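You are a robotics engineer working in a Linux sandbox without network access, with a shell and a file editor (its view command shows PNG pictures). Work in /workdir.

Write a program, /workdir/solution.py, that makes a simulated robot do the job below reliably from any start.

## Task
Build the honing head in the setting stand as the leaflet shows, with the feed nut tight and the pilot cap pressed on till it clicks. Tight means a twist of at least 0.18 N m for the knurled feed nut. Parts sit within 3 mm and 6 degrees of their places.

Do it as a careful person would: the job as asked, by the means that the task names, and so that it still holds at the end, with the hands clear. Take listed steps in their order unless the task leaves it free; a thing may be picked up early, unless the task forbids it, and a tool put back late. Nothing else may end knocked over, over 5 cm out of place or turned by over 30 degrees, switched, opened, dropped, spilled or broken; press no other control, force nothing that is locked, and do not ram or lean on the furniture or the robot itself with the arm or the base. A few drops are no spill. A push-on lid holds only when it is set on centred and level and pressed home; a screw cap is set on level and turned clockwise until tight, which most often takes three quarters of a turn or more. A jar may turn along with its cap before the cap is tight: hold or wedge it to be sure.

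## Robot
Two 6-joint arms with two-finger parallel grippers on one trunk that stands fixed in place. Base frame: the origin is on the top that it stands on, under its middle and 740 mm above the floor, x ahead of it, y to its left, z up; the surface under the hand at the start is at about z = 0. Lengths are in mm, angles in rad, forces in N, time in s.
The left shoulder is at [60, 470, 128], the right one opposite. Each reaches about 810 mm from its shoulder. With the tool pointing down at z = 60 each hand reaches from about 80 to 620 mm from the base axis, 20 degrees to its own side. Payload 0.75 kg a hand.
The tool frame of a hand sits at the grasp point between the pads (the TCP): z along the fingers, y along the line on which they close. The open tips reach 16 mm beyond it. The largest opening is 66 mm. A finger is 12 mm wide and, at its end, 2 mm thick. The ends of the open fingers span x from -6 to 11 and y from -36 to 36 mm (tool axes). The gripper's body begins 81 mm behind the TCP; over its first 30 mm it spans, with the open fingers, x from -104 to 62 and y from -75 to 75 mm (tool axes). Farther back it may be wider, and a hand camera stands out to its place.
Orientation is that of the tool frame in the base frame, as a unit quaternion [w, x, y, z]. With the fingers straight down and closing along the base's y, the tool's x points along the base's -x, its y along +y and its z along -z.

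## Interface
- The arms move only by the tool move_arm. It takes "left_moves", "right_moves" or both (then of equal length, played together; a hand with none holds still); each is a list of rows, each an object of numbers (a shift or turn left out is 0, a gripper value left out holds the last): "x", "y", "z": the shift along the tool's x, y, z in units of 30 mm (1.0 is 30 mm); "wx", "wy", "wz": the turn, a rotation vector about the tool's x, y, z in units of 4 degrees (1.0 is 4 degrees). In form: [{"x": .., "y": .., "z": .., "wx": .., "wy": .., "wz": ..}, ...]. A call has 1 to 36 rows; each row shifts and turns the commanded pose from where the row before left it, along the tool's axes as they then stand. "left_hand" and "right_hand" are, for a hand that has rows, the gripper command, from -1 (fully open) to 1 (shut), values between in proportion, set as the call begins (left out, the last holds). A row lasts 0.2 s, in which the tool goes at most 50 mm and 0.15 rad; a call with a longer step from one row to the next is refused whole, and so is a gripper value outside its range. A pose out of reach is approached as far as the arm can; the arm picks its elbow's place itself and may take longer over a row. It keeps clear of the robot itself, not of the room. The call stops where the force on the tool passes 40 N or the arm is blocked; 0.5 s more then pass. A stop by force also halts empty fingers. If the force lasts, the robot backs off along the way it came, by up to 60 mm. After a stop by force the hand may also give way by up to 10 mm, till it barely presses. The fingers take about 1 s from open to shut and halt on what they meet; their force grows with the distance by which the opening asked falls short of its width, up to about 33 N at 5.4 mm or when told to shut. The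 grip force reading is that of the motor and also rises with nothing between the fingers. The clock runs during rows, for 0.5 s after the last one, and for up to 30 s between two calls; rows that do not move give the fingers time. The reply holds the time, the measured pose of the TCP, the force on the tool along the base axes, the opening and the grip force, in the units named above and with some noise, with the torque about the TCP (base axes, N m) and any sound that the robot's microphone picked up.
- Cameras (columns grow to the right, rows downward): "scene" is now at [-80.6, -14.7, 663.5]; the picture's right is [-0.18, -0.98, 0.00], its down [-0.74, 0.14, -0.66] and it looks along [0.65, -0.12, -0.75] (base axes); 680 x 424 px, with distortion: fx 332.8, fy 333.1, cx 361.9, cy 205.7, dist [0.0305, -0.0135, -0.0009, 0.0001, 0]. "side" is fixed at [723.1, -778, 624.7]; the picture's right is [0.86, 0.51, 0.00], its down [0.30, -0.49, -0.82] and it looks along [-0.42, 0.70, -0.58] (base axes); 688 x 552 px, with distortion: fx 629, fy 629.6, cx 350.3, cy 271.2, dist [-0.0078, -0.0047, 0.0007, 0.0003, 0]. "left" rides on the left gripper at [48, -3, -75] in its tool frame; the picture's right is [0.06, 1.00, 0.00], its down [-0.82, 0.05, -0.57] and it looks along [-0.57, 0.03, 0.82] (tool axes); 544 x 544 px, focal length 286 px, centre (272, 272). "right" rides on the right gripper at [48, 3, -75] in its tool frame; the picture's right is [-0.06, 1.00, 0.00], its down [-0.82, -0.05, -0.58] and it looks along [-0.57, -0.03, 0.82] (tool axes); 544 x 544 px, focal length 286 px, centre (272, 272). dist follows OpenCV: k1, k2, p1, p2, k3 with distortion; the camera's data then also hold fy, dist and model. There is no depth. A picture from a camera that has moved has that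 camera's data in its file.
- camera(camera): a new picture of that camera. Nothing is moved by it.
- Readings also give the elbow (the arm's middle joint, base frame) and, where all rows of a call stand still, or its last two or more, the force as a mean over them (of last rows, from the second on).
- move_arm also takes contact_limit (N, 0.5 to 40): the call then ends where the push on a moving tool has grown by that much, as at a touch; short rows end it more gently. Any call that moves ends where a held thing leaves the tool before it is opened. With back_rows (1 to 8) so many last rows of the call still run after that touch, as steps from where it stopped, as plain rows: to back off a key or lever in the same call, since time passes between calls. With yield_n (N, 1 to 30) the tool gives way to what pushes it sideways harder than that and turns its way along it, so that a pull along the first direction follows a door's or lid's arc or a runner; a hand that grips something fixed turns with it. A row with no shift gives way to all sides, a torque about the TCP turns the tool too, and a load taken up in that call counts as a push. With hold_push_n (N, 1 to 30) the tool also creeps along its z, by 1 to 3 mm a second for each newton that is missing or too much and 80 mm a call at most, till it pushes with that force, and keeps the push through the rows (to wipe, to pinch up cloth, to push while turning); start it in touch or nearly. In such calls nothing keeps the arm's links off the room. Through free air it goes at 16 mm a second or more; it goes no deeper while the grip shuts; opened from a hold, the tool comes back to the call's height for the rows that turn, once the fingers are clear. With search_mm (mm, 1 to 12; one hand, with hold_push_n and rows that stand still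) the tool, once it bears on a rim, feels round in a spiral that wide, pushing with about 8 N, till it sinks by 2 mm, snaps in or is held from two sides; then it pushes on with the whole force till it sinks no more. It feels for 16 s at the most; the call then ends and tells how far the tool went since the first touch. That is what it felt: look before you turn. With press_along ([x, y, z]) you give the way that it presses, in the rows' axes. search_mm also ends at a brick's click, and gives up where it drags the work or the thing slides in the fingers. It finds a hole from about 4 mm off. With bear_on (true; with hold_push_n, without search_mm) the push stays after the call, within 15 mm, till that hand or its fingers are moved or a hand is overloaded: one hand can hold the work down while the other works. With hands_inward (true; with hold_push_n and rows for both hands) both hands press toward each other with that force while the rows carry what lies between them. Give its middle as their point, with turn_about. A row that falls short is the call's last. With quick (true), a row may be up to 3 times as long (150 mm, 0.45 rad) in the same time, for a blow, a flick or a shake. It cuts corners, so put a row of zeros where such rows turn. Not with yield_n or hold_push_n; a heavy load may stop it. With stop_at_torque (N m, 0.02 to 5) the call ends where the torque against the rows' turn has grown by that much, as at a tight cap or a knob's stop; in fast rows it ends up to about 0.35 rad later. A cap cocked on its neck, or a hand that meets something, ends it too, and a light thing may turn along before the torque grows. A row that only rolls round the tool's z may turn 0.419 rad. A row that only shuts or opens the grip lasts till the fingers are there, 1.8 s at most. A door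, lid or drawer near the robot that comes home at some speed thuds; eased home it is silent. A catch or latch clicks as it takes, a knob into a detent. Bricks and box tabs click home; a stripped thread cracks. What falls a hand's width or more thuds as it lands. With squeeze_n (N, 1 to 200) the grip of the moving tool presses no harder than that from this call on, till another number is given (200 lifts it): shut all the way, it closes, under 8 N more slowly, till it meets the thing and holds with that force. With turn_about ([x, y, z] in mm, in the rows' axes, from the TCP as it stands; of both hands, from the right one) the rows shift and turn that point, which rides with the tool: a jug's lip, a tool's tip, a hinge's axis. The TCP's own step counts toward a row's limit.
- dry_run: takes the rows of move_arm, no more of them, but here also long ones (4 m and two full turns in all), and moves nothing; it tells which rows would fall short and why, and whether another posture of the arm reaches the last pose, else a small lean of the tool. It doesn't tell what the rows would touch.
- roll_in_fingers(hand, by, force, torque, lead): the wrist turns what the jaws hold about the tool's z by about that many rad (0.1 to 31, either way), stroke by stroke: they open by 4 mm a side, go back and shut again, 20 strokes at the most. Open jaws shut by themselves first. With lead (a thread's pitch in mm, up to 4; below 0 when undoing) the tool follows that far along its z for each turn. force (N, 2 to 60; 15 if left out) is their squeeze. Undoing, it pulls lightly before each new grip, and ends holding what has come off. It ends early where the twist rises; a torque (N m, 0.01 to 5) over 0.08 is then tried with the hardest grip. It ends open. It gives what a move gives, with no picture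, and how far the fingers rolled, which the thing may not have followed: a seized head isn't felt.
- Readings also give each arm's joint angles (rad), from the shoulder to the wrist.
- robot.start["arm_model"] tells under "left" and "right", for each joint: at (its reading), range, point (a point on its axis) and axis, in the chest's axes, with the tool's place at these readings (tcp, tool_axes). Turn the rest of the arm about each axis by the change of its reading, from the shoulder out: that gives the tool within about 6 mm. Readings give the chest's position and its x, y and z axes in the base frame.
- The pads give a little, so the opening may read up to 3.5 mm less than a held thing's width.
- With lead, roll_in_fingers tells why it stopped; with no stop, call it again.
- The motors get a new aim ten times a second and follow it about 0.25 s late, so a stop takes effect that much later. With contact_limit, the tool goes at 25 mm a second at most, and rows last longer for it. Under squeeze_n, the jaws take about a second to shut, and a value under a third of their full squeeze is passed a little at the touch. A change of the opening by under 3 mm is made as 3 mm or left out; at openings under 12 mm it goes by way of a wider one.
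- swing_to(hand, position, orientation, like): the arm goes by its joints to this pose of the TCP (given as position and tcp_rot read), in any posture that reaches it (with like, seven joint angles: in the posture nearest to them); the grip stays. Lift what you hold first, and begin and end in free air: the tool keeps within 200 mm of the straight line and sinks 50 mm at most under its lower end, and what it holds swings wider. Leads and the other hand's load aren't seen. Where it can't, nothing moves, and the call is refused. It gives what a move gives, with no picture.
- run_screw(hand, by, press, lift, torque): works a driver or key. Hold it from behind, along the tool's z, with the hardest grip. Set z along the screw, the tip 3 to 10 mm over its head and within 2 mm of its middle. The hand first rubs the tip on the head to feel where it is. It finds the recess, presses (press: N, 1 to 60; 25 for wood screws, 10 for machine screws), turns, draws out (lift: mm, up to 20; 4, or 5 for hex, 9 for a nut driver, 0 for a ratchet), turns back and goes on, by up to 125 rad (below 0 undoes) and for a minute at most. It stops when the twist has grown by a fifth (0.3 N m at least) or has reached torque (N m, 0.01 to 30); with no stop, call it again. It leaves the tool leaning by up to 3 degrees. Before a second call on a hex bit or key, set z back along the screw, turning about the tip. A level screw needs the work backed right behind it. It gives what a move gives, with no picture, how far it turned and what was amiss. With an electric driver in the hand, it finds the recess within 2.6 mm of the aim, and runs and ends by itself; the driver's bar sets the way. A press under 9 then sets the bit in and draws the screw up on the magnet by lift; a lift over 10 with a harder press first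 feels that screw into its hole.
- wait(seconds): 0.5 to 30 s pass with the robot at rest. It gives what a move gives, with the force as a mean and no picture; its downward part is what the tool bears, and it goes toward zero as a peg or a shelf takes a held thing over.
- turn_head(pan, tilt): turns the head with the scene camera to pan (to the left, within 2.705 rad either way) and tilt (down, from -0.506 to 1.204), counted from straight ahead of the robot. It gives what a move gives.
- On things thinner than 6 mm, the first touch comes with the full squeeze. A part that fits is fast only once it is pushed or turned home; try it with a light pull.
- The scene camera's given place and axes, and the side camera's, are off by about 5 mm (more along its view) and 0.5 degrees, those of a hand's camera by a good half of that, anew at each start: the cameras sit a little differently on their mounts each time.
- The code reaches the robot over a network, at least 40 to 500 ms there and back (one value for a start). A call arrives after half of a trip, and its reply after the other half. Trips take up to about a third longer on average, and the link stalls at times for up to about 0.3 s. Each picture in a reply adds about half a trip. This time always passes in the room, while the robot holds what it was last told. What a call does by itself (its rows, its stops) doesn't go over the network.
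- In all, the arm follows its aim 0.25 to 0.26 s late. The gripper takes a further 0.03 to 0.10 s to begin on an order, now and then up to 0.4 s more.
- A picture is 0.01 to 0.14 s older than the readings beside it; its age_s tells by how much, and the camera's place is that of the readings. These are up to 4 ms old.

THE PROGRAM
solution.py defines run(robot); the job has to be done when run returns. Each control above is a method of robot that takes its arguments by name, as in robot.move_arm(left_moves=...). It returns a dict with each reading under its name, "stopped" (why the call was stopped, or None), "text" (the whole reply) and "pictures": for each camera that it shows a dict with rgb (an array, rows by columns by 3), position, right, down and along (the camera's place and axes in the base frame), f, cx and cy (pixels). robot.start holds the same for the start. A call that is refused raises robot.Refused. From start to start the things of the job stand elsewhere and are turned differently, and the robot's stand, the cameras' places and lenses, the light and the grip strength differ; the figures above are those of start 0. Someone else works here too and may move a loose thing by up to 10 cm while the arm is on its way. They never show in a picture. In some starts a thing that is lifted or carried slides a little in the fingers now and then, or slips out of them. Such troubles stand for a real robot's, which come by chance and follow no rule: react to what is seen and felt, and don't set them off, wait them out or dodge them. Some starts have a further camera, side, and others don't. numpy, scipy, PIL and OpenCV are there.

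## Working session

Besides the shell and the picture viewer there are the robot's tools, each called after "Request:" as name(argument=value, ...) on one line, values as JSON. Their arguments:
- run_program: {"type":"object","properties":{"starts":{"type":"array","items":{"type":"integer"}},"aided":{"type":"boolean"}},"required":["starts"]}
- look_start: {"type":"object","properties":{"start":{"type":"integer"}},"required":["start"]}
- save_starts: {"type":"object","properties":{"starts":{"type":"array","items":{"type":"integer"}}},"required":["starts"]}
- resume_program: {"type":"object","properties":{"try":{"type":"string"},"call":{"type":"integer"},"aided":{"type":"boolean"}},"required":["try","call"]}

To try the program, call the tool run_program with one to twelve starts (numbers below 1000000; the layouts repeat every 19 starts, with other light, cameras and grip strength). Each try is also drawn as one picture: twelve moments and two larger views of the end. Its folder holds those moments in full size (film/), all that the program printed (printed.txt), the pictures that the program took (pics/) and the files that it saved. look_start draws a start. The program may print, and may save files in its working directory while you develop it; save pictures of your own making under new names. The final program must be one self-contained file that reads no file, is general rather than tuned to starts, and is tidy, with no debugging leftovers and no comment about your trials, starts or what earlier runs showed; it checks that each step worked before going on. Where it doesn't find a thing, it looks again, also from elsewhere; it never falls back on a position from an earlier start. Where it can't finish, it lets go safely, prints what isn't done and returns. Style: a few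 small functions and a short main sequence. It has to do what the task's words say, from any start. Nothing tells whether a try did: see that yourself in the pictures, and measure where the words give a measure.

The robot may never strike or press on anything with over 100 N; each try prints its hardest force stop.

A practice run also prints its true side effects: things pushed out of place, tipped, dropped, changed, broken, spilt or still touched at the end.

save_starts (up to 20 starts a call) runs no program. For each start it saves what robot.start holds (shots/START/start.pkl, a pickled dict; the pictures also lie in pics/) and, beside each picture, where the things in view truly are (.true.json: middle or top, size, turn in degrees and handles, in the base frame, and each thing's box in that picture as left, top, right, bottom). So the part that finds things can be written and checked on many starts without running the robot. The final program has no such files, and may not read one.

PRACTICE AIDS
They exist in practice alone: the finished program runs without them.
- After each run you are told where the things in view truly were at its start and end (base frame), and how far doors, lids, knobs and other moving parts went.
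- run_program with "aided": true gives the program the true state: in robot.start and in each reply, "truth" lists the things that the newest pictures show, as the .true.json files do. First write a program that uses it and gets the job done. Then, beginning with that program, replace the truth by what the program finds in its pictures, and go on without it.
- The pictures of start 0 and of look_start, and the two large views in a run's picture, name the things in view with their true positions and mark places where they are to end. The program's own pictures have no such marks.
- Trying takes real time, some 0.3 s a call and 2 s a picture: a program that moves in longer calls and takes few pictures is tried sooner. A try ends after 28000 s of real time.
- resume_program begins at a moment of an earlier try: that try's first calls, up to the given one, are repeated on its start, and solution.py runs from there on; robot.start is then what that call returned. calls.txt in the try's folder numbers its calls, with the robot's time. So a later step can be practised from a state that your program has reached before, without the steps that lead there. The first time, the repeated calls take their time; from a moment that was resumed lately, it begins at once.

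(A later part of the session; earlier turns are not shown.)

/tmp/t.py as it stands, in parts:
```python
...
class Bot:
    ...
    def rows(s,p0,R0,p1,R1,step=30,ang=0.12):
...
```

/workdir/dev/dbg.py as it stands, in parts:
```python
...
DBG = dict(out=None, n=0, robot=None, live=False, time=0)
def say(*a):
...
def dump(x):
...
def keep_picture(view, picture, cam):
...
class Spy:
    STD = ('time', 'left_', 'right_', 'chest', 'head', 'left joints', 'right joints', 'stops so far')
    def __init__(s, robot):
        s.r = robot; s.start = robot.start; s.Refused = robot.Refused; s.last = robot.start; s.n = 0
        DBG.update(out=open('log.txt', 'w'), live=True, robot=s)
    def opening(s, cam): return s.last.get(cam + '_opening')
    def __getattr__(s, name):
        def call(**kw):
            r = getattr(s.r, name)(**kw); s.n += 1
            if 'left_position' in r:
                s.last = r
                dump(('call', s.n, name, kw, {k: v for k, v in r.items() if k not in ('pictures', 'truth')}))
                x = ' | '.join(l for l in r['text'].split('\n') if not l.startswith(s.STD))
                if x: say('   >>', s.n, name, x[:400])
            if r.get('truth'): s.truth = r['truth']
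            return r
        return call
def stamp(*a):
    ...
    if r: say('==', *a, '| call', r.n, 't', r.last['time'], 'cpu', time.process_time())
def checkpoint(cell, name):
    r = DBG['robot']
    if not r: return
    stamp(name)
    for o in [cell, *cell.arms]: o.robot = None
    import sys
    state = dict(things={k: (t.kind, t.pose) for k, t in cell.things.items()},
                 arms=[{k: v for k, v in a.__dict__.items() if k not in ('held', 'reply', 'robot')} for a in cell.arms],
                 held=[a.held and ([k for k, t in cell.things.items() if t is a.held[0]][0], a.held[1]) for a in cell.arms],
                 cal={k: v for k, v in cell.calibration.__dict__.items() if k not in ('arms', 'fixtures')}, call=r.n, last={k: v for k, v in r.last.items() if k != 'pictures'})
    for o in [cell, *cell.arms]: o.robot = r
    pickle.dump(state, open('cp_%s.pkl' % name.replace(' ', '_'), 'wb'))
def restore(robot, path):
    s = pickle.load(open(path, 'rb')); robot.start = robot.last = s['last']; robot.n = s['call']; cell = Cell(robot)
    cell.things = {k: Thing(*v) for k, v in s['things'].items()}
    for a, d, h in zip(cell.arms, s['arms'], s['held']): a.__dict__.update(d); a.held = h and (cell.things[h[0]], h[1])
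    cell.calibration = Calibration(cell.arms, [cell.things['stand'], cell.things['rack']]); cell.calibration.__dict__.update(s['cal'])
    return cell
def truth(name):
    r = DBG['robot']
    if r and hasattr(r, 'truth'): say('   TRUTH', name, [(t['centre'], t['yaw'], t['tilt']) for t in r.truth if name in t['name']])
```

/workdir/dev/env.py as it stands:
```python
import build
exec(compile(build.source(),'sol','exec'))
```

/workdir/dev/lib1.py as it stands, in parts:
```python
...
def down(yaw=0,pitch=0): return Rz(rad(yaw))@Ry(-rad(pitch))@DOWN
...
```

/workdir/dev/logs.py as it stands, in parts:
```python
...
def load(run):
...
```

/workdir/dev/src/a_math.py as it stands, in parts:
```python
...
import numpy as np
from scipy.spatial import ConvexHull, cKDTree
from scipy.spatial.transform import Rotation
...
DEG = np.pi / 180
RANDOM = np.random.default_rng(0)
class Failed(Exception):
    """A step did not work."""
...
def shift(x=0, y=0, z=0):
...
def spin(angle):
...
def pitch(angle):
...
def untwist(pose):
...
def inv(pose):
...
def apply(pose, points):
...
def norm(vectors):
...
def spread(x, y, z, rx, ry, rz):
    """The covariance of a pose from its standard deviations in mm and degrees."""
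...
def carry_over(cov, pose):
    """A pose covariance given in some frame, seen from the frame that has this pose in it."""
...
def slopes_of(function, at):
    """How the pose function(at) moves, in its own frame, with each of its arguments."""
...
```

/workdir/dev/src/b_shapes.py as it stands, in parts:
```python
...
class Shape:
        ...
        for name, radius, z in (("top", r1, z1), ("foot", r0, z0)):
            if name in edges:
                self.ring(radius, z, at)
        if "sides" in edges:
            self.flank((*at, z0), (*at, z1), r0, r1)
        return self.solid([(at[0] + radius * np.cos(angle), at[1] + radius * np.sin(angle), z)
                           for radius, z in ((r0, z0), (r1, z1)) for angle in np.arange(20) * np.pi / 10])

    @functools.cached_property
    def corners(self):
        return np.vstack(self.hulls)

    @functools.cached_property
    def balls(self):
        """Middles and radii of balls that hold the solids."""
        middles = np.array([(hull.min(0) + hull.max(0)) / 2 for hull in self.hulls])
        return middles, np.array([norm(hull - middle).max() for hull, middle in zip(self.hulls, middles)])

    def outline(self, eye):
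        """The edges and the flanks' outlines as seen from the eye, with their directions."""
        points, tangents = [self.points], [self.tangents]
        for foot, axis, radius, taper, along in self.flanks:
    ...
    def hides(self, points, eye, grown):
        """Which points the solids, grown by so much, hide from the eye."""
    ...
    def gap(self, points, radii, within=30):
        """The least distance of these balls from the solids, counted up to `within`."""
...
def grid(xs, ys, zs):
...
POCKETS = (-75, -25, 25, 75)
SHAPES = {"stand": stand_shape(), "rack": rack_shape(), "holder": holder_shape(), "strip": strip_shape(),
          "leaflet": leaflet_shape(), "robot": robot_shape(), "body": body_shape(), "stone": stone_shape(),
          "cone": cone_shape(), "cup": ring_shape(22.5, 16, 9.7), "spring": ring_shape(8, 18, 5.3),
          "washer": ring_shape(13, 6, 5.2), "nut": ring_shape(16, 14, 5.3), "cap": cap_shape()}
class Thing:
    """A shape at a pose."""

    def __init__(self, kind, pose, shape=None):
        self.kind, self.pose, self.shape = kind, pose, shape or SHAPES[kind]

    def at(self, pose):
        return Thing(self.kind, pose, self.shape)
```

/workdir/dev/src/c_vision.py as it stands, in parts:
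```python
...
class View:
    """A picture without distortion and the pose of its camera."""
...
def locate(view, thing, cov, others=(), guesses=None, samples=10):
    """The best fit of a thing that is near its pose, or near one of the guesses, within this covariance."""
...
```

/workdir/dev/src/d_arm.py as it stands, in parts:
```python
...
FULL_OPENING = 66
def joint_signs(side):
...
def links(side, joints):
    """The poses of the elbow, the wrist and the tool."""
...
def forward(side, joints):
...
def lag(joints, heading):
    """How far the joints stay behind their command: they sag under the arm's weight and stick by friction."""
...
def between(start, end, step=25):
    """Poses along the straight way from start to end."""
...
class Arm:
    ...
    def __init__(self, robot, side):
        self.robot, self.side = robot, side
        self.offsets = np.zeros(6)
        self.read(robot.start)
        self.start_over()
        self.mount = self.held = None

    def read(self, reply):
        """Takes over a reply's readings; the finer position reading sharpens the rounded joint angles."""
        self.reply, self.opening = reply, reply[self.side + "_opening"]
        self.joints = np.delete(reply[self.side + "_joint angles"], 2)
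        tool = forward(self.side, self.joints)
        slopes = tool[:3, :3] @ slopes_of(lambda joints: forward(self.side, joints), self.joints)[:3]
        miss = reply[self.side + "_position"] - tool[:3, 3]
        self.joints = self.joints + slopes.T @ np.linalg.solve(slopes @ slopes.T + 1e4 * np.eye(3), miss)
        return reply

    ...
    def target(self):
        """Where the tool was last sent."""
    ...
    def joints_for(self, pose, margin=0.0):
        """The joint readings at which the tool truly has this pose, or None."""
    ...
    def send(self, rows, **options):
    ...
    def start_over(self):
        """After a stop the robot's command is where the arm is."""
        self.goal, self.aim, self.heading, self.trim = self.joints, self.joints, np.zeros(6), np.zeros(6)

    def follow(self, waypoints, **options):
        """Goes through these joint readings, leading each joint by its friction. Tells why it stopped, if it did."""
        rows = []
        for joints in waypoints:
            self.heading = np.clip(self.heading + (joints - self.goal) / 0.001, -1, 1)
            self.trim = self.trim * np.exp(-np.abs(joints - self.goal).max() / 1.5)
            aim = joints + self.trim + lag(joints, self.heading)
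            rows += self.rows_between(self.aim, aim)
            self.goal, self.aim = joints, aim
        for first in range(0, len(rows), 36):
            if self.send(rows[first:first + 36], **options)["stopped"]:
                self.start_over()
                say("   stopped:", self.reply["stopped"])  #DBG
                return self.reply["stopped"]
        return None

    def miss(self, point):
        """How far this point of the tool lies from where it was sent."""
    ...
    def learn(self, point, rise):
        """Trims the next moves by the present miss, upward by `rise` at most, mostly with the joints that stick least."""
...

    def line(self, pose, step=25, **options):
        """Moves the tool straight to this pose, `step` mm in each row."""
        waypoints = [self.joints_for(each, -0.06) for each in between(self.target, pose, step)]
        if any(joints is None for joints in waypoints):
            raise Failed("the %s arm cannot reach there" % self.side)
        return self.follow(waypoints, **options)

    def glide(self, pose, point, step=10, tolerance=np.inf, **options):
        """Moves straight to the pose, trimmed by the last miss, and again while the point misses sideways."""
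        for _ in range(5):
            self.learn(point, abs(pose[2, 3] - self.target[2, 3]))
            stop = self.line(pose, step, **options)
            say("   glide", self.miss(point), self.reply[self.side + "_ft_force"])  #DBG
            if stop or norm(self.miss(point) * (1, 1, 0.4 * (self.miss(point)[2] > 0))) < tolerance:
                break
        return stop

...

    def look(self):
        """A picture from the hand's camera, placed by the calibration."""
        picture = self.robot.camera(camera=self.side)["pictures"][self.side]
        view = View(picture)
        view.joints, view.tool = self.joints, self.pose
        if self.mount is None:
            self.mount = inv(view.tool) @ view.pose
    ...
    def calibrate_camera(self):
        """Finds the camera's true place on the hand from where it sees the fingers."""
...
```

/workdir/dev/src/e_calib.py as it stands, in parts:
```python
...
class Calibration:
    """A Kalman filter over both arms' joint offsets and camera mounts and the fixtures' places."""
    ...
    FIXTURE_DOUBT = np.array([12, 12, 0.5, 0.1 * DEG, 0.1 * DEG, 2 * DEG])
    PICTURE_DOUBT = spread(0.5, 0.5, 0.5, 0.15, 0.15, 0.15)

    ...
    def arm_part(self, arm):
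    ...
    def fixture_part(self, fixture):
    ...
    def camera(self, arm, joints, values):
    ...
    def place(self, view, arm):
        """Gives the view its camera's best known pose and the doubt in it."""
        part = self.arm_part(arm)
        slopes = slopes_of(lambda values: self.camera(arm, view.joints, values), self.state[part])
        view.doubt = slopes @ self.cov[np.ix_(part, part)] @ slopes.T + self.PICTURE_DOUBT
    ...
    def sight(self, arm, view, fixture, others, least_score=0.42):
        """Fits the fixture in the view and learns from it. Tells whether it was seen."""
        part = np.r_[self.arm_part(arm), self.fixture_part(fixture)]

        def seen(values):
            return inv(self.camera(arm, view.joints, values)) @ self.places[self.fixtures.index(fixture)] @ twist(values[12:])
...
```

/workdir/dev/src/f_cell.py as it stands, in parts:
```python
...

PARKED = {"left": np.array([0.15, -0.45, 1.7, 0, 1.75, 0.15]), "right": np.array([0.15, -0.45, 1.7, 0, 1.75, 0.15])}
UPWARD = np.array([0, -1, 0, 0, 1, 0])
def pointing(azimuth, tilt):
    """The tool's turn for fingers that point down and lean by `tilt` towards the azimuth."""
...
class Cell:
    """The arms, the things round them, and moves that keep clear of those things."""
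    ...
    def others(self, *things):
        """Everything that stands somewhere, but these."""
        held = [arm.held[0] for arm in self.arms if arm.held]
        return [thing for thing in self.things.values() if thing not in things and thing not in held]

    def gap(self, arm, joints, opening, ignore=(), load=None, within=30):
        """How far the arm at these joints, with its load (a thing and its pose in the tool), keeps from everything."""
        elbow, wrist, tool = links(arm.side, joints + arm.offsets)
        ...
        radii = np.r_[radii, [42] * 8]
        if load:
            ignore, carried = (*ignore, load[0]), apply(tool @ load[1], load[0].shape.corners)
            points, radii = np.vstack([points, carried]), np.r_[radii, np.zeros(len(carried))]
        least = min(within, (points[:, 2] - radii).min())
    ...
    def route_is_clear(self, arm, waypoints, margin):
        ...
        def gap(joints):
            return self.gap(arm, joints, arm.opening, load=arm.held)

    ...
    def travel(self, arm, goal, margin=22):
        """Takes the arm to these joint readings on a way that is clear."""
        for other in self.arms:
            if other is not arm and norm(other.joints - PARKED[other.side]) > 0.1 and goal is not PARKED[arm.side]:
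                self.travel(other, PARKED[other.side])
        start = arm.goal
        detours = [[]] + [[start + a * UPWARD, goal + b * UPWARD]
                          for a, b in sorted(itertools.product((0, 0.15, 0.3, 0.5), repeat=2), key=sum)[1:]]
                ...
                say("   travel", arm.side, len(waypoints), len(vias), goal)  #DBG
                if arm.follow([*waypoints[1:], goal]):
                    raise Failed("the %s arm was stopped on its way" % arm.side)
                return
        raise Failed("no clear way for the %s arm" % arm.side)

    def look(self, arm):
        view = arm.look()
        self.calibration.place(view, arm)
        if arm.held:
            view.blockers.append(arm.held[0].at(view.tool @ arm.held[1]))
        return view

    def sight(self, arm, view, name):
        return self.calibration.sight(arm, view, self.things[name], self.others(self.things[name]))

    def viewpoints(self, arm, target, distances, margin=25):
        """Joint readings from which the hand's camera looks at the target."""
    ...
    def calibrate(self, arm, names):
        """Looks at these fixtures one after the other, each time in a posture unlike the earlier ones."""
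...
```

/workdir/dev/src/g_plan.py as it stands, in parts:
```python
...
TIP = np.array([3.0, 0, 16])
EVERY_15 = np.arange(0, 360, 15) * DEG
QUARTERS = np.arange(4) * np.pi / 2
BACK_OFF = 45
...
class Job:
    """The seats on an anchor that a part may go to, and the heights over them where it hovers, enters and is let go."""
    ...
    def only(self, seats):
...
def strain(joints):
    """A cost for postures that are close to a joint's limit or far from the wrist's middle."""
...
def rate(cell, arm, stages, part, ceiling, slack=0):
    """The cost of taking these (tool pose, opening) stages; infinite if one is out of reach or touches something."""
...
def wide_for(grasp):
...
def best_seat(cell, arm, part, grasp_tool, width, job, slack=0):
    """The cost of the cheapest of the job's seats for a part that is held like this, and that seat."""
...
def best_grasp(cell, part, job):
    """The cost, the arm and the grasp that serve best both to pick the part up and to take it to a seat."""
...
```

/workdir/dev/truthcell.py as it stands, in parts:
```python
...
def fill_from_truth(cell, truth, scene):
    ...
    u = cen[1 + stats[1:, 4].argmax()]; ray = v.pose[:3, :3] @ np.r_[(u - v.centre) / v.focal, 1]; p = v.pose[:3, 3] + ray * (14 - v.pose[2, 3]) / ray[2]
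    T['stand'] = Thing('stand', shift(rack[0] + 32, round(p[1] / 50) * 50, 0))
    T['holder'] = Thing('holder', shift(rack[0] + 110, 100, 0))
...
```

```bash
cd /workdir/dev; python3 - <<'EOF'
from logs import *
L=load('20_16')
for x in L:
    if x[0]=='call' and 'snap' in x[4]['text']: print({k:v for k,v in x[4].items() if k!='text'})
EOF
grep -h "grip 0" ../runs/0*/log.txt | awk '{print $4}' | sort -n | uniq -c | head -30; grep -h "grasp_force" ../runs/00[2-8]*/printed.txt | sort | uniq -c | sort -k3 -n | tail -5; python3 -c "
import json,glob
for f in glob.glob('../shots/14/pics/*true.json'):
    for t in json.load(open(f))['things']:
        if 'body' in t['name']: print(t)"
```

```text
{'stopped': None, 'time': 704.7, 'left_position': [293.1, 434.6, 317.0], 'left_tcp_rot': [0.063, 0.0, 0.998, -0.008], 'left_ft_force': [0.3, -0.3, -0.7], 'left_torque': [0.01, -0.01, 0.03], 'left_opening': 65.9, 'left_grasp_force': 0.0, 'left_joint angles': [0.155, -0.443, 0.0, 1.707, -0.003, 1.754, 0.154], 'left_elbow': [-14.0, 482.0, 425.1], 'right_position': [273.8, -53.0, 182.3], 'right_tcp_rot': [-0.018, -0.531, 0.847, -0.013], 'right_ft_force': [1.5, 3.8, 14.7], 'right_torque': [-0.11, 0.14, 0.0], 'right_opening': 17.2, 'right_grasp_force': 26.2, 'right_joint angles': [1.1, 0.422, 0.0, 1.133, -0.005, 1.63, -0.021], 'right_elbow': [140.8, -312.1, 377.1], "right joints allow a turn about the tool's z of": [2.967, -2.967], 'chest position': [-0.0, 0.0, 128.0], 'chest axes': [[1.0, 0.0, 0.0001], [0.0, 1.0, 0.0], [-0.0001, 0.0, 1.0]], 'head pan, tilt': [-0.016, 1.082], 'heard': 'snap', 'stops so far': '1, the hardest at 41 N'}
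      1 22.00
      1 22.10
      1 22.20
      1 25.20
      1 25.60
      5 25.70
      4 25.80
      2 25.90
      4 26.00
      6 26.10
      2 26.20
      3 26.30
      1 26.40
      1 26.50
      1 26.60
      1 34.00
      1 dict_keys(['stopped', 'text', 'time', 'left_position', 'left_tcp_rot', 'left_ft_force', 'left_torque', 'left_opening', 'left_grasp_force', 'left_joint angles', 'left_elbow', 'right_position', 'right_tcp_rot', 'right_ft_force', 'right_torque', 'right_opening', 'right_grasp_force', 'right_joint angles', 'right_elbow', "left joints allow a turn about the tool's z of", 'chest position', 'chest axes', 'head pan, tilt', 'truth', 'pictures'])
      2 left_grasp_force: 0.0
      2 right_grasp_force: 0.0
      1 left_grasp_force: 0.1
      1 right_grasp_force: 0.1
{'name': 'head body', 'centre': [463.0, 124.0, 21.0], 'size': [42.0, 42.0, 156.0], 'yaw': -93.0, 'tilt': 90, 'foot_top_z': [-7.0, 49.0], 'box': [169, 285, 189, 300]}
{'name': 'head body', 'centre': [463.0, 124.0, 21.0], 'size': [42.0, 42.0, 156.0], 'yaw': -93.0, 'tilt': 90, 'foot_top_z': [-7.0, 49.0], 'box': [268, 158, 285, 203]}
{'name': 'head body', 'centre': [463.0, 124.0, 21.0], 'size': [42.0, 42.0, 156.0], 'yaw': -93.0, 'tilt': 90, 'foot_top_z': [-7.0, 49.0]}
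{'name': 'head body', 'centre': [463.0, 124.0, 21.0], 'size': [42.0, 42.0, 156.0], 'yaw': -93.0, 'tilt': 90, 'foot_top_z': [-7.0, 49.0], 'box': [281, 198, 328, 319]}
```

```bash
cd /workdir/dev; python3 - <<'EOF'
p='src/b_shapes.py'; s=open(p).read()
s=s.replace('''    """A shape at a pose."""

    def __init__(self, kind, pose, shape=None):
        self.kind, self.pose, self.shape = kind, pose, shape or SHAPES[kind]

    def at(self, pose):
        return Thing(self.kind, pose, self.shape)
''','''    """A shape at a pose; `base` is the fixture that it is seated on, `exact` tells that a hand's camera has measured it."""

    def __init__(self, kind, pose, shape=None):
        self.kind, self.pose, self.shape = kind, pose, shape or SHAPES[kind]
        self.base, self.exact = None, False

    def at(self, pose):
        return Thing(self.kind, pose, self.shape)

    @property
    def middle(self):
        return apply(self.pose, self.shape.middle)
''')
s=s.replace('''    @functools.cached_property
    def balls(self):''','''    @functools.cached_property
    def middle(self):
        return (self.corners.min(0) + self.corners.max(0)) / 2

    @functools.cached_property
    def balls(self):''')
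open(p,'w').write(s)

p='src/d_arm.py'; s=open(p).read()
s=s.replace('''        self.read(robot.start)
        self.start_over()
        self.mount = self.held = None
''','''        self.mount, self.hold, self.heard = None, None, ""
        self.read(robot.start)
        self.start_over()
''')
s=s.replace('''        self.joints = np.delete(reply[self.side + "_joint angles"], 2)
''','''        self.push, self.heard = reply[self.side + "_ft_force"][2], self.heard + str(reply.get("heard", ""))
        self.joints = np.delete(reply[self.side + "_joint angles"], 2)
''')
s=s.replace('''        """After a stop the robot's command is where the arm is."""
        self.goal, self.aim, self.heading, self.trim = self.joints, self.joints, np.zeros(6), np.zeros(6)
''','''        """After a stop the robot's command is about where the arm is."""
        self.goal, self.aim, self.heading, self.trim = self.joints, self.joints, np.zeros(6), np.zeros(6)
        self.adrift = True
''')
s=s.replace('''    def follow(self, waypoints, **options):
        """Goes through these joint readings, leading each joint by its friction. Tells why it stopped, if it did."""''','''    def follow(self, waypoints):
        """Goes through these joint readings, leading each joint by its lag."""''')
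s=s.replace('''            if self.send(rows[first:first + 36], **options)["stopped"]:
                self.start_over()
                say("   stopped:", self.reply["stopped"])  #DBG
                return self.reply["stopped"]
        return None
''','''            if self.send(rows[first:first + 36])["stopped"]:
                self.start_over()
                raise Failed(self.reply["stopped"])
''')
s=s.replace("def line(self, pose, step=25, **options):","def line(self, pose, step=25):").replace("        return self.follow(waypoints, **options)","        self.follow(waypoints)")
a=s.index("    def glide("); b=s.index("    def look(")
s=s[:a]+'''    def glide(self, pose, point, step=10, tolerance=np.inf):
        """Moves straight to the pose, trimmed by the last miss, and again while the point misses sideways."""
        for _ in range(6):
            self.learn(point, abs(pose[2, 3] - self.target[2, 3]))
            self.line(pose, step)
            say("   glide", self.miss(point), self.reply[self.side + "_ft_force"])  #DBG
            if norm(self.miss(point) * (1, 1, 0.4 * (self.miss(point)[2] > 0))) < tolerance:
                break

    def swing(self, joints):
        """Goes to these joint readings from any posture, on a way of the robot's own choice."""
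        aim = joints + lag(joints, 0)
        tool = forward(self.side, aim)
        self.read(self.robot.swing_to(hand=self.side, position=tool[:3, 3].tolist(), like=np.insert(aim, 2, 0).tolist(),
                                      orientation=np.roll(Rotation.from_matrix(tool[:3, :3]).as_quat(), 1).tolist()))
        self.start_over()
        if not self.reply["stopped"]:
            self.goal, self.aim, self.adrift = joints, aim, False

    def roll(self, angle, step=0.4, **options):
        """Turns the last joint alone, clockwise seen from the wrist. Tells whether it was stopped."""
        count, last = int(np.ceil(abs(angle) / step)), np.eye(6)[5]
        self.goal, self.aim = (joints + last * angle * joint_signs(self.side) for joints in (self.goal, self.aim))
        if self.send([last * angle / count] * count, **options)["stopped"]:
            self.start_over()
        say("   roll", float(angle), float(self.joints[5]), self.reply[self.side + "_torque"], self.opening, bool(self.reply["stopped"]))  #DBG
        return bool(self.reply["stopped"])

    def grip(self, opening):
        """Sets the fingers' opening; 0 shuts them on what lies between."""
        command = float(np.clip(1 - 2 * opening / FULL_OPENING, -1, 1))
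        if self.send([np.zeros(6)] * 2, **{self.side + "_hand": command})["stopped"]:
            self.start_over()
        say("   grip", opening, self.opening, self.reply[self.side + "_grasp_force"])  #DBG

'''+s[b:]
open(p,'w').write(s)

p='src/e_calib.py'; s=open(p).read()
s=s.replace('''    PICTURE_DOUBT =''','''    POSTURE_DOUBT = 0.04 * DEG
    PICTURE_DOUBT =''')
s=s.replace('''        part = self.arm_part(arm)
        slopes = slopes_of(lambda values: self.camera''','''        part = self.arm_part(arm)
        slopes = slopes_of(lambda values: self.camera''')
s=s.replace('''        part = np.r_[self.arm_part(arm), self.fixture_part(fixture)]
''','''        part = np.r_[self.arm_part(arm), self.fixture_part(fixture)]
        self.cov[part[:6], part[:6]] += self.POSTURE_DOUBT ** 2
''')
open(p,'w').write(s)

p='src/f_cell.py'; s=open(p).read()
s=s.replace('''PARKED = {"left": np.array([0.15, -0.45, 1.7, 0, 1.75, 0.15]), "right": np.array([0.15, -0.45, 1.7, 0, 1.75, 0.15])}''','''PARKED = np.array([0.15, -0.45, 1.7, 0, 1.75, 0.15])''')
s=s.replace("held = [arm.held[0] for arm in self.arms if arm.held]","held = [arm.hold.part for arm in self.arms if arm.hold]")
s=s.replace('''    def gap(self, arm, joints, opening, ignore=(), load=None, within=30):
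        """How far the arm at these joints, with its load (a thing and its pose in the tool), keeps from everything."""''','''    def gap(self, arm, joints, opening, ignore=(), hold=None, within=30):
        """How far the arm at these joints, with what it holds, keeps from everything."""''')
s=s.replace('''        if load:
            ignore, carried = (*ignore, load[0]), apply(tool @ load[1], load[0].shape.corners)
''','''        if hold:
            carried = apply(tool @ hold.pose, hold.part.shape.corners)
''')
s=s.replace("load=arm.held","hold=arm.hold")
s=s.replace('''            if other is not arm and norm(other.joints - PARKED[other.side]) > 0.1 and goal is not PARKED[arm.side]:
                self.travel(other, PARKED[other.side])
        start = arm.goal
''','''            if other is not arm and other.goal is not PARKED and goal is not PARKED:
                self.travel(other, PARKED)
        if goal is None:
            raise Failed("the %s arm cannot reach there" % arm.side)
        start = arm.goal
''')
s=s.replace('''                if arm.follow([*waypoints[1:], goal]):
                    raise Failed("the %s arm was stopped on its way" % arm.side)
                return
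''','''                return arm.follow([*waypoints[1:], goal])
''')
s=s.replace('''    def look(self, arm):''','''    def park(self):
        for arm in self.arms:
            if arm.goal is not PARKED:
                self.travel(arm, PARKED)
            if arm.adrift:
                arm.swing(PARKED)

    def look(self, arm):''')
s=s.replace('''        if arm.held:
            view.blockers.append(arm.held[0].at(view.tool @ arm.held[1]))
        return view
''','''        if arm.hold:
            view.blockers.append(arm.hold.part.at(view.tool @ arm.hold.pose))
        return view
''')
s=s.replace('''        return self.calibration.sight(arm, view, self.things[name], self.others(self.things[name]))
''','''        """Improves the calibration on a fixture in the view; what is seated on a fixture goes along with it."""
        riders = [(thing, inv(thing.base.pose) @ thing.pose) for thing in self.others() if thing.base]
        seen = self.calibration.sight(arm, view, self.things[name], self.others(self.things[name]))
        for thing, seat in riders:
            thing.pose = thing.base.pose @ seat
        return seen
''')
open(p,'w').write(s)

p='dbg.py'; s=open(p).read()
a=s.index("def checkpoint("); b=s.index("def truth(")
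s=s[:a]+'''def checkpoint(cell, name):
    r = DBG['robot']
    if not r: return
    stamp(name)
    key = {id(t): k for k, t in cell.things.items()}
    state = dict(things={k: (t.kind, t.pose, t.base and key[id(t.base)], t.exact) for k, t in cell.things.items()},
                 arms=[{k: v for k, v in a.__dict__.items() if k not in ('hold', 'reply', 'robot')} for a in cell.arms],
                 hold=[a.hold and (key[id(a.hold.part)], {k: v for k, v in a.hold.__dict__.items() if k != 'part'}) for a in cell.arms],
                 cal={k: v for k, v in cell.calibration.__dict__.items() if k not in ('arms', 'fixtures')}, call=r.n, last={k: v for k, v in r.last.items() if k != 'pictures'},
                 extra={k: v for k, v in cell.__dict__.items() if k not in ('robot', 'arms', 'things', 'calibration')})
    pickle.dump(state, open('cp_%03d_%s.pkl' % (r.n, name.replace(' ', '_')), 'wb'))
def restore(robot, path):
    s = pickle.load(open(path, 'rb')); robot.start = robot.last = s['last']; robot.n = s['call']; cell = Cell(robot)
    cell.things = {k: Thing(*v[:2]) for k, v in s['things'].items()}; cell.__dict__.update(s['extra'])
    for k, v in s['things'].items(): cell.things[k].base, cell.things[k].exact = v[2] and cell.things[v[2]], v[3]
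    for a, d, h in zip(cell.arms, s['arms'], s['hold']):
        a.__dict__.update(d)
        if np.allclose(a.goal, PARKED): a.goal = PARKED
        if h: a.hold = Hold.__new__(Hold); a.hold.__dict__.update(h[1]); a.hold.part = cell.things[h[0]]
    cell.calibration = Calibration(cell.arms, [cell.things['stand'], cell.things['rack']]); cell.calibration.__dict__.update(s['cal'])
    return cell
'''+s[b:]
s=s.replace("say('   TRUTH', name,","dump(('truth', DBG['n'], r.truth)); say('   TRUTH', name,")
s=s.replace("            if r.get('truth'): s.truth = r['truth']","            if r.get('truth'):\n                s.truth = r['truth']\n                if name == 'camera': dump(('true', DBG['n'] + 1, r['truth']))")
s=s.replace("dump(('truth', DBG['n'], r.truth)); ","")
s=s.replace("'left joints', 'right joints', 'stops so far')","'left joints', 'right joints', 'stops so far')")
open(p,'w').write(s)
EOF
cat > src/h_find.py <<'EOF'


# ---------------------------------------------------------------- finding things

FIXED = ("robot", "stand", "rack", "holder", "strip", "leaflet")
LEAST_SCORE = {"body": 0.3, "stone": 0.35, "cone": 0.28, "cup": 0.3, "spring": 0.15, "washer": 0.25, "nut": 0.18, "cap": 0.3}
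YAWS = {"body": EVERY_15[:6], "stone": EVERY_15}
RESTING = {"body": [(0, 21)], "stone": [(0, 5.8), (76 * DEG, 4.9), (-76 * DEG, 4.9), (np.pi, 5.65)],
           "cone": [(0, 8.4)], "spring": [(0, 8)], "cap": [(0, 9)]}


def stances(kind, middle, across, high):
    """The ways in which a part may rest near this point: for each its likely poses, their covariance and a handicap."""
    centred = shift(*-SHAPES[kind].middle)

    def stance(turn, yaws, height, tilt, spin_doubt, handicap):
        poses = [shift(*middle[:2], max(height, middle[2]) if high else height) @ spin(yaw) @ turn @ centred for yaw in yaws]
        return poses, carry_over(spread(across, across, 0.4 + high, tilt, tilt, spin_doubt), turn @ centred), handicap

    yield stance(np.eye(4), YAWS.get(kind, [0]), SHAPES[kind].middle[2], 0.3, 6 if kind in YAWS else 0.01, 0)
    for roll, height in RESTING.get(kind, ()):
        yield stance(pitch(-np.pi / 2) @ spin(roll), EVERY_15, height, 1.5, 6, 0.05)
    if high and kind in ("washer", "nut", "cup"):
        for yaws in EVERY_15[::2].reshape(4, 3):
            yield stance(pitch(35 * DEG), yaws, 10, 9, 9, 0.05)


def seen_share(cell, thing, eye):
    """How much of the thing nothing else hides from the eye."""
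    points = apply(thing.pose, (thing.shape.corners + thing.shape.middle)[::3] / 2)
    hidden = [other.shape.hides(apply(inv(other.pose), points), apply(inv(other.pose), eye), 0) for other in cell.others(thing)]
    return 1 - np.any(hidden, 0).mean()


def look_at(cell, thing, earlier=()):
    """A view of the thing from above, from a direction unlike those of the earlier views."""
    def cost(option):
        arm, joints = option
        eye = (forward(arm.side, joints + arm.offsets) @ arm.mount)[:3, 3]
        ray = (eye - thing.middle) / norm(eye - thing.middle)
        alike = sum(max(0.55 - norm(ray - (view.pose[:3, 3] - thing.middle) / norm(view.pose[:3, 3] - thing.middle)), 0)
                    for view in earlier)
        return (strain(joints) + 0.3 * np.abs(joints - arm.joints).max() + 0.3 * norm(thing.middle - links(arm.side, 0 * joints)[0][:3, 3]) / 200
                + 6 * alike + 2 * abs(ray[2] - 0.85) - 4 * seen_share(cell, thing, eye))

    distance = 95 + 0.75 * thing.shape.middle[2]
    options = [(arm, joints) for arm in cell.arms for joints in cell.viewpoints(arm, thing.middle, (distance, distance + 40))]
    if not options:
        raise Failed("no hand can look at the " + thing.kind)
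    arm, joints = min(options, key=cost)
    cell.travel(arm, joints, 28)
    return cell.look(arm)


def doubt_in(view, pose):
    return carry_over(view.doubt, inv(view.pose) @ pose)


def fit_twice(views, thing, stance, others):
    """The score and the pose of a stance that is fitted to one view and then checked and bettered in the other."""
    guesses, cov, handicap = stance
    first = locate(views[0], thing, cov, others, guesses, samples=4 if len(guesses) > 1 else 10)
    cov = np.linalg.inv(np.linalg.inv(cov) + first.info)
    second = locate(views[1], thing.at(first.pose), cov + sum(doubt_in(view, first.pose) for view in views), others)
    return (first.score + second.score) / 2 - handicap, second.pose, handicap


def examine(cell, part):
    """Measures from two sides how and where a part rests. Tells whether it is there."""
    views = [look_at(cell, part)]
    views.append(look_at(cell, part, views))
    others = cell.others(part)
    near = any(thing.shape.gap(apply(inv(thing.pose), [part.middle]), np.zeros(1)) < 25 for thing in others)
    score, pose, handicap = max((fit_twice(views, part, stance, others) for stance in stances(part.kind, part.middle, 9, 7 * near)),
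                                key=lambda result: result[0])
    say("examined", part.kind, float(score), apply(pose, part.shape.middle), pose[:3, 2]); truth(part.kind)  #DBG
    if score < LEAST_SCORE[part.kind]:
        return False
    if not handicap:
        pose = shift(*pose[:3, 3]) @ spin(np.arctan2(pose[1, 0], pose[0, 0]))
    lowest = apply(pose, part.shape.corners)[:, 2].min()
    part.pose, part.exact = shift(z=-lowest * (lowest < 2.5)) @ pose, True
    for thing in others:
        if not thing.exact and thing.kind != "robot" and norm(thing.middle - part.middle) < 150:
            place_neighbour(views, thing, cell.others(thing))
    return True


def place_neighbour(views, thing, others):
    """Betters the place of something that the hand has to keep clear of."""
    cov = spread(8, 8, 0.4, 0.3, 0.3, 1.5)
    fits = [locate(view, thing, cov + doubt_in(view, thing.pose), others) for view in views]
    if min(fit.score for fit in fits) > LEAST_SCORE.get(thing.kind, 0.35) and norm((fits[0].pose - fits[1].pose)[:2, 3]) < 4:
        thing.pose, thing.exact = shift(*(fits[1].pose - thing.pose)[:2, 3]) @ thing.pose, True
EOF
cat > src/i_steps.py <<'EOF'


# ---------------------------------------------------------------- handling parts

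SNUG = spread(0.8, 0.5, 0.8, 0.7, 0.9, 0.7)
SLIPPED = spread(4, 1, 4, 2, 7, 2)
BODY_PLAY = spread(0.4, 0.4, 0.2, 0.15, 0.15, 1.5)
NUDGES = ((0, 0), (0, 0), (1, 0), (-1, 0), (0, 1), (0, -1), (0, 0))


class Hold:
    """A part in the fingers: its pose in the tool as gripped and as last measured, and the opening it was gripped at."""

    def __init__(self, part, pose, width):
        self.part, self.gripped, self.pose, self.width = part, pose, pose, width


def check_hold(cell, arm, view):
    """Measures where the held part sits in the fingers; it may have slid."""
    hold = arm.hold
    if abs(arm.opening - hold.width) > 3:
        raise Failed("it has left the fingers")
    view.blockers.pop()
    snug, slipped = (locate(view, hold.part.at(view.tool @ hold.gripped), carry_over(doubt, shift(*-TIP) @ hold.gripped),
                            cell.others(), samples=samples) for doubt, samples in ((SNUG, 6), (SLIPPED, 16)))
    if slipped.score > max(snug.score + 0.06, LEAST_SCORE[hold.part.kind]):
        hold.gripped = hold.pose = inv(view.tool) @ slipped.pose
        say("   SLIPPED")  #DBG
    elif snug.score > LEAST_SCORE[hold.part.kind]:
        hold.pose = inv(view.tool) @ snug.pose
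    view.blockers.append(hold.part.at(view.tool @ hold.pose))


def pick(cell, arm, part, grasp):
    """Takes the part and lifts it."""
    arm.grip(wide_for(grasp))
    cell.travel(arm, arm.joints_for(part.pose @ grasp.tool @ shift(z=-BACK_OFF)))
    view = cell.look(arm)
    if part.base:
        cell.sight(arm, view, part.base.kind)
    tilt = 1.5 if part.base or part.pose[2, 2] < 0.99 else 0.2
    cov = carry_over(spread(2, 2, 1, tilt, tilt, 2 if part.kind in YAWS else 0.01), shift(*-part.shape.middle))
    fit = locate(view, part, cov + doubt_in(view, part.pose), cell.others(part))
    truth(part.kind)  #DBG
    if fit.score < LEAST_SCORE[part.kind] or norm(apply(fit.pose, grasp.point) - apply(part.pose, grasp.point)) > 7:
        part.exact = False
        raise Failed("it is not where it was seen")
    part.pose, tool = fit.pose, fit.pose @ grasp.tool
    arm.glide(tool @ shift(z=-24), TIP, 12)
    arm.glide(tool @ shift(z=-13), TIP, 10, 1.3)
    arm.glide(tool, TIP, 7, 1.0)
    arm.grip(0)
    part.base, part.exact = None, False
    if abs(arm.opening + 1 - grasp.width) > 2.5:
        arm.grip(wide_for(grasp))
        raise Failed("the fingers did not close on it")
    gripped = inv(arm.pose) @ part.pose
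    arm.hold = Hold(part, shift(y=-apply(gripped, grasp.point)[1]) @ gripped, arm.opening)
    arm.line(shift(z=12) @ arm.pose, 6)
    arm.line(shift(z=40) @ arm.target, 14)
    check_hold(cell, arm, cell.look(arm))
    stamp(part.kind, "picked"); truth(part.kind)  #DBG


def observe(cell, arm, job):
    """Measures the held part and the job's anchor in one picture. Returns the anchor's pose."""
    view, anchor = cell.look(arm), job.anchor
    if anchor.kind != "robot":
        cell.sight(arm, view, (anchor.base or anchor).kind)
    check_hold(cell, arm, view)
    if anchor.kind == "body" and arm.hold.part.kind == "stone":
        fit = locate(view, anchor, BODY_PLAY + doubt_in(view, anchor.pose), cell.others(anchor))
        if fit.score > 0.35 and fit.count > 100:
            anchor.pose = anchor.pose @ spin(untwist(inv(anchor.pose) @ fit.pose)[5])
            return fit.pose
    return anchor.pose


def lower(arm, seat, job):
    """Lets the held part down towards the seat step by step. Tells whether it got to where it is let go."""
    def height():
        return (arm.pose @ arm.hold.pose)[2, 3] - seat[2, 3]

    goal = job.entry + 7
    while height() > job.release + 1 and height() - goal < 7.5:
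        if height() > job.entry - 3:
            goal -= 4
            arm.glide(shift(z=goal) @ seat @ inv(arm.hold.pose), arm.hold.pose[:3, 3], 4)
        else:
            goal -= np.clip(height() - job.release - 1, 3, 9)
            arm.line(shift(z=goal) @ seat @ inv(arm.hold.pose), 3)
        say("   lower", float(goal), float(height()), (arm.pose @ arm.hold.pose - seat)[:2, 3], arm.reply[arm.side + "_ft_force"])  #DBG
    return height() < job.release + 3.5


def insert(cell, arm, job):
    """Carries the held part over the best of the job's seats and lets it down. Returns that seat."""
    hold = arm.hold
    seat = best_seat(cell, arm, hold.part, inv(hold.pose), hold.width, job, slack=1.5)[1]
    if seat is None:
        raise Failed("it cannot be set in as it is held")
    cell.travel(arm, arm.joints_for(shift(z=job.hover) @ job.anchor.pose @ seat @ inv(hold.pose), -0.03))
    for nudge in NUDGES:
        for height, tolerance in ((job.entry + 15, np.inf), (job.entry + 7, 0.7)):
            place = shift(*nudge) @ observe(cell, arm, job) @ seat
            arm.glide(shift(z=height) @ place @ inv(hold.pose), hold.pose[:3, 3], 8, tolerance)
        truth(hold.part.kind)  #DBG
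        if lower(arm, place, job):
            return seat
        stamp("BLOCKED"); cell.look(arm); truth(hold.part.kind)  #DBG
        arm.line(shift(z=job.entry + 20) @ place @ inv(hold.pose), 8)
    raise Failed("it does not go in")


def let_go(cell, arm, pose):
    """Opens the fingers, notes the pose that the part drops to, and draws the hand back until it is clear."""
    hold, arm.hold = arm.hold, None
    hold.part.pose = pose
    arm.line(arm.pose)
    arm.grip(hold.width + (6 if hold.part.kind == "stone" else 10))
    arm.line(arm.target @ shift(z=-BACK_OFF), 12)
    rise_clear(cell, arm)


def rise_clear(cell, arm):
    """Lifts the hand straight up until there is room round it."""
    for rise in range(0, 130, 10):
        joints = arm.joints_for(shift(z=rise) @ arm.target, -0.03)
        if joints is None:
            rise = max(rise - 10, 0)
            break
        if cell.gap(arm, joints, arm.opening, hold=arm.hold) > 15:
            break
    if rise:
        arm.line(shift(z=rise) @ arm.target, 15)


def height_over_seat(cell, arm, part):
    """How far over its seat a part is seen that has been let go, or None if it is not seen there."""
    views = [cell.look(arm)]
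    for _ in range(3):
        cell.sight(arm, views[-1], part.base.kind)
        fit = locate(views[-1], part, spread(0.6, 0.6, 2.5, 1, 1, 1.5) + doubt_in(views[-1], part.pose), cell.others(part))
        say("seated?", part.kind, float(fit.score), fit.count, (fit.pose - part.pose)[:3, 3]); truth(part.kind)  #DBG
        return fit.pose[2, 3] - part.pose[2, 3]


def transfer(cell, part, job):
    """Takes a part to one of the job's seats. Returns that seat."""
    cost, arm, grasp = best_grasp(cell, part, job)
    if arm is None:
        raise Failed("no grasp fits it")
    say("grasp", part.kind, arm.side, float(cost), (part.pose @ grasp.tool)[:3, 2], grasp.width)  #DBG
    pick(cell, arm, part, grasp)
    arm.heard = ""
    seat = insert(cell, arm, job)
    if part.kind == "cap" and job.anchor.kind == "body":
        press(arm, 22)
    let_go(cell, arm, job.anchor.pose @ seat)
    if job.anchor.kind != "robot":
        part.base, part.exact = job.anchor.base or job.anchor, True
        height_over_seat(cell, arm, part)
    return seat


def press(arm, most):
    """Pushes straight down until it clicks, the push reaches `most` or the hand has sunk by 8 mm."""
    start = arm.pose[2, 3]
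    for _ in range(14):
        if "snap" in arm.heard or "click" in arm.heard or arm.push > most or start - arm.pose[2, 3] > 8:
            break
        arm.line(shift(z=-3) @ arm.target)
        say("   press", float(start - arm.pose[2, 3]), arm.push)  #DBG


def upright_hand(cell, height, opening):
    """The arm and the tool pose that serve best to work from above on the head's axis, with the finger tips at this height."""
    def cost(option):
        arm, tool = option
        stages = [(tool @ spin(angle) @ shift(z=-back), opening) for back, angle in ((0, 0), (0, 1), (25, 1), (50, 0))]
        return rate(cell, arm, stages, cell.things["nut"], np.inf, 3)

    axis = cell.things["body"].pose @ shift(z=height + TIP[2])
    arm, tool = min(((arm, axis @ pointing(azimuth, 0)) for arm in cell.arms for azimuth in EVERY_15), key=cost)
    if cost((arm, tool)) == np.inf:
        raise Failed("no hand reaches over the head")
    return arm, tool


def tighten(cell):
    """Screws the nut down in strokes of the wrist until the twist rises, then twists it as hard as the fingers can."""
    body, nut = cell.things["body"], cell.things["nut"]
    arm, tool = upright_hand(cell, (inv(body.pose) @ nut.pose)[2, 3] + 4, 46)
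    sign = joint_signs(arm.side)[5]

    def take(last_joint, aside):
        """Grips the nut anew with the wrist's last joint at this angle."""
        arm.roll(last_joint - sign * arm.goal[5])
        goal = shift(*apply(nut.pose, (0, 0, 4 + TIP[2])) - arm.target[:3, 3]) @ arm.target @ shift(x=-aside)
        arm.glide(goal, (aside, 0, TIP[2]), 6, 0.8)
        arm.grip(0)
        if abs(arm.opening - 31) > 2.5:
            raise Failed("the fingers did not close on the nut")

    def leave():
        arm.grip(46)
        arm.line(shift(z=10) @ arm.target)

    arm.grip(46)
    cell.travel(arm, arm.joints_for(tool @ shift(z=-50)))
    cell.sight(arm, cell.look(arm), "stand")
    arm.glide(tool @ shift(z=-12), TIP, 12)
    turned = 0
    for _ in range(14):
        take(-2.6, 1)
        arm.line(shift(z=-2) @ arm.target)
        start, stopped = arm.joints[5], arm.roll(5.2, stop_at_torque=0.16)
        turned += sign * (arm.joints[5] - start)
        nut.pose = body.pose @ shift(z=max(NUT_START - turned * THREAD_PITCH / (2 * np.pi), NUT_SEAT))
        cell.look(arm); truth("nut")  #DBG
        leave()
        if stopped:
            take(0, 3)
            tight = arm.roll(0.4, 0.05, stop_at_torque=0.19)
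            arm.roll(0.25, 0.08)
            leave()
            say("tight", tight, float(turned))  #DBG
            if tight:
                break
    else:
        raise Failed("the nut does not get tight")
    nut.pose = body.pose @ shift(z=NUT_SEAT)
    arm.line(shift(z=35) @ arm.target, 12)
    height_over_seat(cell, arm, nut)


NUT_START, NUT_SEAT, THREAD_PITCH = 134.5, 128, 1.05
EOF
cat > src/j_main.py <<'EOF'


# ---------------------------------------------------------------- the job

def job_for(cell, kind):
    """Where a part of this kind goes next."""
    stand, body = cell.things["stand"], cell.things.get("body")
    if kind == "body":
        return Job(stand, [shift(z=16) @ spin(angle) for angle in QUARTERS], 55, 26, 0)
    if kind == "stone":
        seats = [spin(angle) @ shift(17.6, 0, 32.5) for angle in QUARTERS]
        return Job(body, [seat for seat in seats if is_free(cell, "stone", body.pose @ seat)], 95, 53.5, 12)
    foot, release = {"cone": (54, 8), "cup": (84, 4), "spring": (104, 6), "washer": (122, 3), "nut": (NUT_START, 0), "cap": (147, 3)}[kind]
    return Job(body, [shift(z=foot) @ spin(angle) for angle in EVERY_15], 181 - foot, 156 - foot, release)


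def is_free(cell, kind, pose):
    return all(norm(thing.pose[:3, 3] - pose[:3, 3]) > 6 for thing in cell.others() if thing.kind == kind)


def stopover(cell, part, job):
    """A job that stands the part where it can be taken to its seat from: in a pocket of the rack or on the table."""
    if part.kind == "stone":
        rack = cell.things["rack"]
        seats = [shift(0, y, 6) @ spin(angle) for y in POCKETS for angle in QUARTERS]
        interim = Job(rack, [seat for seat in seats if is_free(cell, "stone", rack.pose @ seat)], 45, 20, 1)
    else:
        spots = [spot for spot in grid(range(150, 451, 50), range(-350, 351, 50), [0]) if all(
            thing.shape.gap(apply(inv(thing.pose), [spot + (0, 0, 10)]), np.zeros(1), 80) > 70 for thing in cell.others(part))]
        spots = sorted(spots, key=lambda spot: norm(spot - part.middle))[:3]
        interim = Job(cell.things["robot"], [shift(*spot) @ spin(angle) for spot in spots for angle in EVERY_15[::2]], 40, 10, 0)
        return interim
    pose, useful = part.pose, []
    for seat in interim.seats:
        part.pose = interim.anchor.pose @ seat
        if best_grasp(cell, part, job)[1]:
            useful.append(seat)
    part.pose = pose
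    return interim.only(useful)


def next_move(cell, parts, job):
    """The part to move next and its job; stones are shared out so that as many slots as can be are in direct reach."""
    shares = [job.only([seat]) for seat in job.seats] if parts[0].kind == "stone" else [job]
    costs = np.array([[min(best_grasp(cell, part, share)[0], 100) for share in shares] for part in parts])
    row, column = min(zip(*linear_sum_assignment(costs)), key=lambda pair: costs[pair])
    return parts[row], shares[column] if costs[row, column] < 100 else stopover(cell, parts[row], job)


def recover(cell, kind):
    """Sets down what a hand still holds and takes the hands out of the way."""
    for arm in cell.arms:
        if arm.hold and abs(arm.opening - arm.hold.width) > 3:
            arm.hold = None
        rise_clear(cell, arm)
        if arm.hold:
            arm.hold.part.pose = arm.pose @ arm.hold.pose
            job = stopover(cell, arm.hold.part, job_for(cell, kind))
            let_go(cell, arm, job.anchor.pose @ insert(cell, arm, job))


def install(cell, kind):
    """Sets one part of this kind in its place, beginning anew when something goes wrong."""
    for _ in range(8):
        try:
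            job = job_for(cell, kind)
            part, move = next_move(cell, find(cell, kind), job)
            transfer(cell, part, move)
            checkpoint(cell, kind)  #DBG
            if move.anchor is job.anchor:
                return
        except Failed as trouble:
            print("%s: %s; trying again" % (kind, trouble))
            stamp("TROUBLE", trouble); checkpoint(cell, "trouble")  #DBG
            recover(cell, kind)
    raise Failed("the %s is not in its place" % kind)


def prepare(cell):
    """Finds the fixtures and calibrates cameras and arms."""
    for arm in cell.arms:
        arm.grip(FULL_OPENING)
        arm.swing(PARKED)
    for arm in cell.arms:
        arm.calibrate_camera()
    find_fixtures(cell)
    cell.calibration = Calibration(cell.arms, [cell.things["stand"], cell.things["rack"]])
    left, right = cell.arms
    cell.calibrate(right, ["stand"] * 3)
    cell.calibrate(left, ["stand", "rack", "rack"])
    cell.things["stand"].exact = cell.things["rack"].exact = True
    checkpoint(cell, "prepared")  #DBG


def run(robot):
    robot = Spy(robot)  #DBG
    cell = Cell(robot)
    try:
        prepare(cell)
        for kind in ("body", "stone", "stone", "stone", "stone", "cone", "cup", "spring", "washer", "nut"):
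            install(cell, kind)
        tighten(cell)
        checkpoint(cell, "tight")  #DBG
        install(cell, "cap")
        cell.park()
        print("done")
    except (Failed, robot.Refused) as trouble:
        print("not finished:", trouble)
EOF
sed -i 's/^from scipy.spatial import ConvexHull, cKDTree/from scipy.optimize import linear_sum_assignment\nfrom scipy.spatial import ConvexHull, cKDTree/' src/a_math.py
cat > x5.py <<'EOF'
STRIP_Y = {}
def scene_view(cell):
    pic = cell.robot.camera(camera='scene')['pictures']['scene']; v = View(pic); keep_picture(v, pic, 'scene'); return pic
def coarse(t, kind):
    return shift(*(np.array(t['centre']) + RANDOM.normal(0, 4, 3) * (1, 1, 0))) @ shift(*-SHAPES[kind].middle)
def find_fixtures(cell):
    cell.robot.turn_head(pan=-0.1, tilt=0.97)
    pic = scene_view(cell); tr = cell.robot.truth; T = cell.things
    fill_from_truth(cell, tr, pic)
    T['stand'].pose = shift(T['rack'].pose[0, 3] + 30, T['rack'].pose[1, 3] - 240)
    for i in range(4): T['stone %d' % i].base = T['rack']; T['stone %d' % i].exact = True
    if T['body'].pose[2, 3] < -5: T['body'].pose = T['body'].pose @ shift(z=78) @ spin(0) @ shift(z=-21)
    say('layout', {k: t.pose[:3, 3].round() for k, t in T.items()})
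def find(cell, kind):
    T = cell.things
    parts = [t for t in T.values() if t.kind == kind and t.base is not T['stand']]
    if kind == 'stone' and all(p.exact for p in parts): return parts
    cell.park(); scene_view(cell); tr = cell.robot.truth
    for k in ('body', 'cone', 'cup', 'spring', 'washer', 'nut', 'cap'):
        for t in tr:
            if k in t['name'] and not T[k].base and norm((T[k].middle - t['centre'])[:2]) > 15:
                say('MOVED', k, T[k].middle, t); T[k].pose, T[k].exact = coarse(t, k), False
            if k in t['name'] and k == kind: T[k].pose = coarse(t, k)
    if kind == 'stone':
        for p in parts:
            if not p.exact:
                t = [t for t in tr if 'stone' in t['name'] and all(norm(o.middle - t['centre']) > 8 for o in T.values() if o.kind == 'stone' and o.exact)]
                if t: p.pose = coarse(t[0], kind); say('MOVED', t)
    for p in parts:
        if (kind != 'stone' or not p.exact) and not examine(cell, p): raise Failed('not found')
    return parts
EOF
sed -i "s/T\['stand'\] = Thing('stand', shift(rack\[0\] + 32/T['stand'] = Thing('stand', shift(rack[0] + 30/" truthcell.py
python3 build.py truthcell.py x5.py
```

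```text
1563 lines
```

Request:
run_program(starts=[0], aided=true)

```text
start 0: the program ran to its end; ended at 727 s after 519 calls; force stops 0; side effects: none; picture: runs/021_start0/film.png
truly, at the start (base frame, mm): head body middle [505.0, 241.0, 78.0], turned 127.0 degrees; honing stone middle [340.0, 215.0, 37.0], turned 180.0 degrees; honing stone middle [340.0, 165.0, 37.0], turned 180.0 degrees; honing stone middle [340.0, 115.0, 37.0], turned 180.0 degrees; honing stone middle [340.0, 65.0, 37.0], turned 180.0 degrees; expander cone middle [523.0, -49.0, 25.0], turned -18.0 degrees; retaining cup middle [201.0, -192.0, 8.0], turned 164.0 degrees; feed spring middle [207.0, -298.0, 9.0], turned 45.0 degrees; thrust washer middle [450.0, -400.0, 21.0], turned -90.0 degrees; knurled feed nut middle [275.0, -502.0, 7.0], turned 81.0 degrees; pilot cap middle [533.0, -90.0, 9.0], turned 147.0 degrees; leaflet middle [688.0, -166.0, 133.0], turned -96.0 degrees
truly, at the end (base frame, mm): head body middle [370.0, -100.0, 94.0], turned 87.0 degrees; honing stone middle [369.0, -118.0, 79.0], turned -93.0 degrees; honing stone middle [388.0, -101.0, 79.0], turned -2.0 degrees; honing stone middle [371.0, -82.0, 79.0], turned 88.0 degrees; honing stone middle [353.0, -99.0, 79.0], turned 177.0 degrees; expander cone middle [370.0, -100.0, 95.0], turned -15.0 degrees; retaining cup middle [370.0, -100.0, 108.0], turned 161.0 degrees; feed spring middle [370.0, -100.0, 129.0], turned 62.0 degrees; thrust washer middle [370.0, -100.0, 141.0], turned -60.0 degrees; knurled feed nut middle [370.0, -100.0, 151.0], turned 99.0 degrees; pilot cap middle [370.0, -100.0, 172.0], turned 162.0 degrees
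done
```

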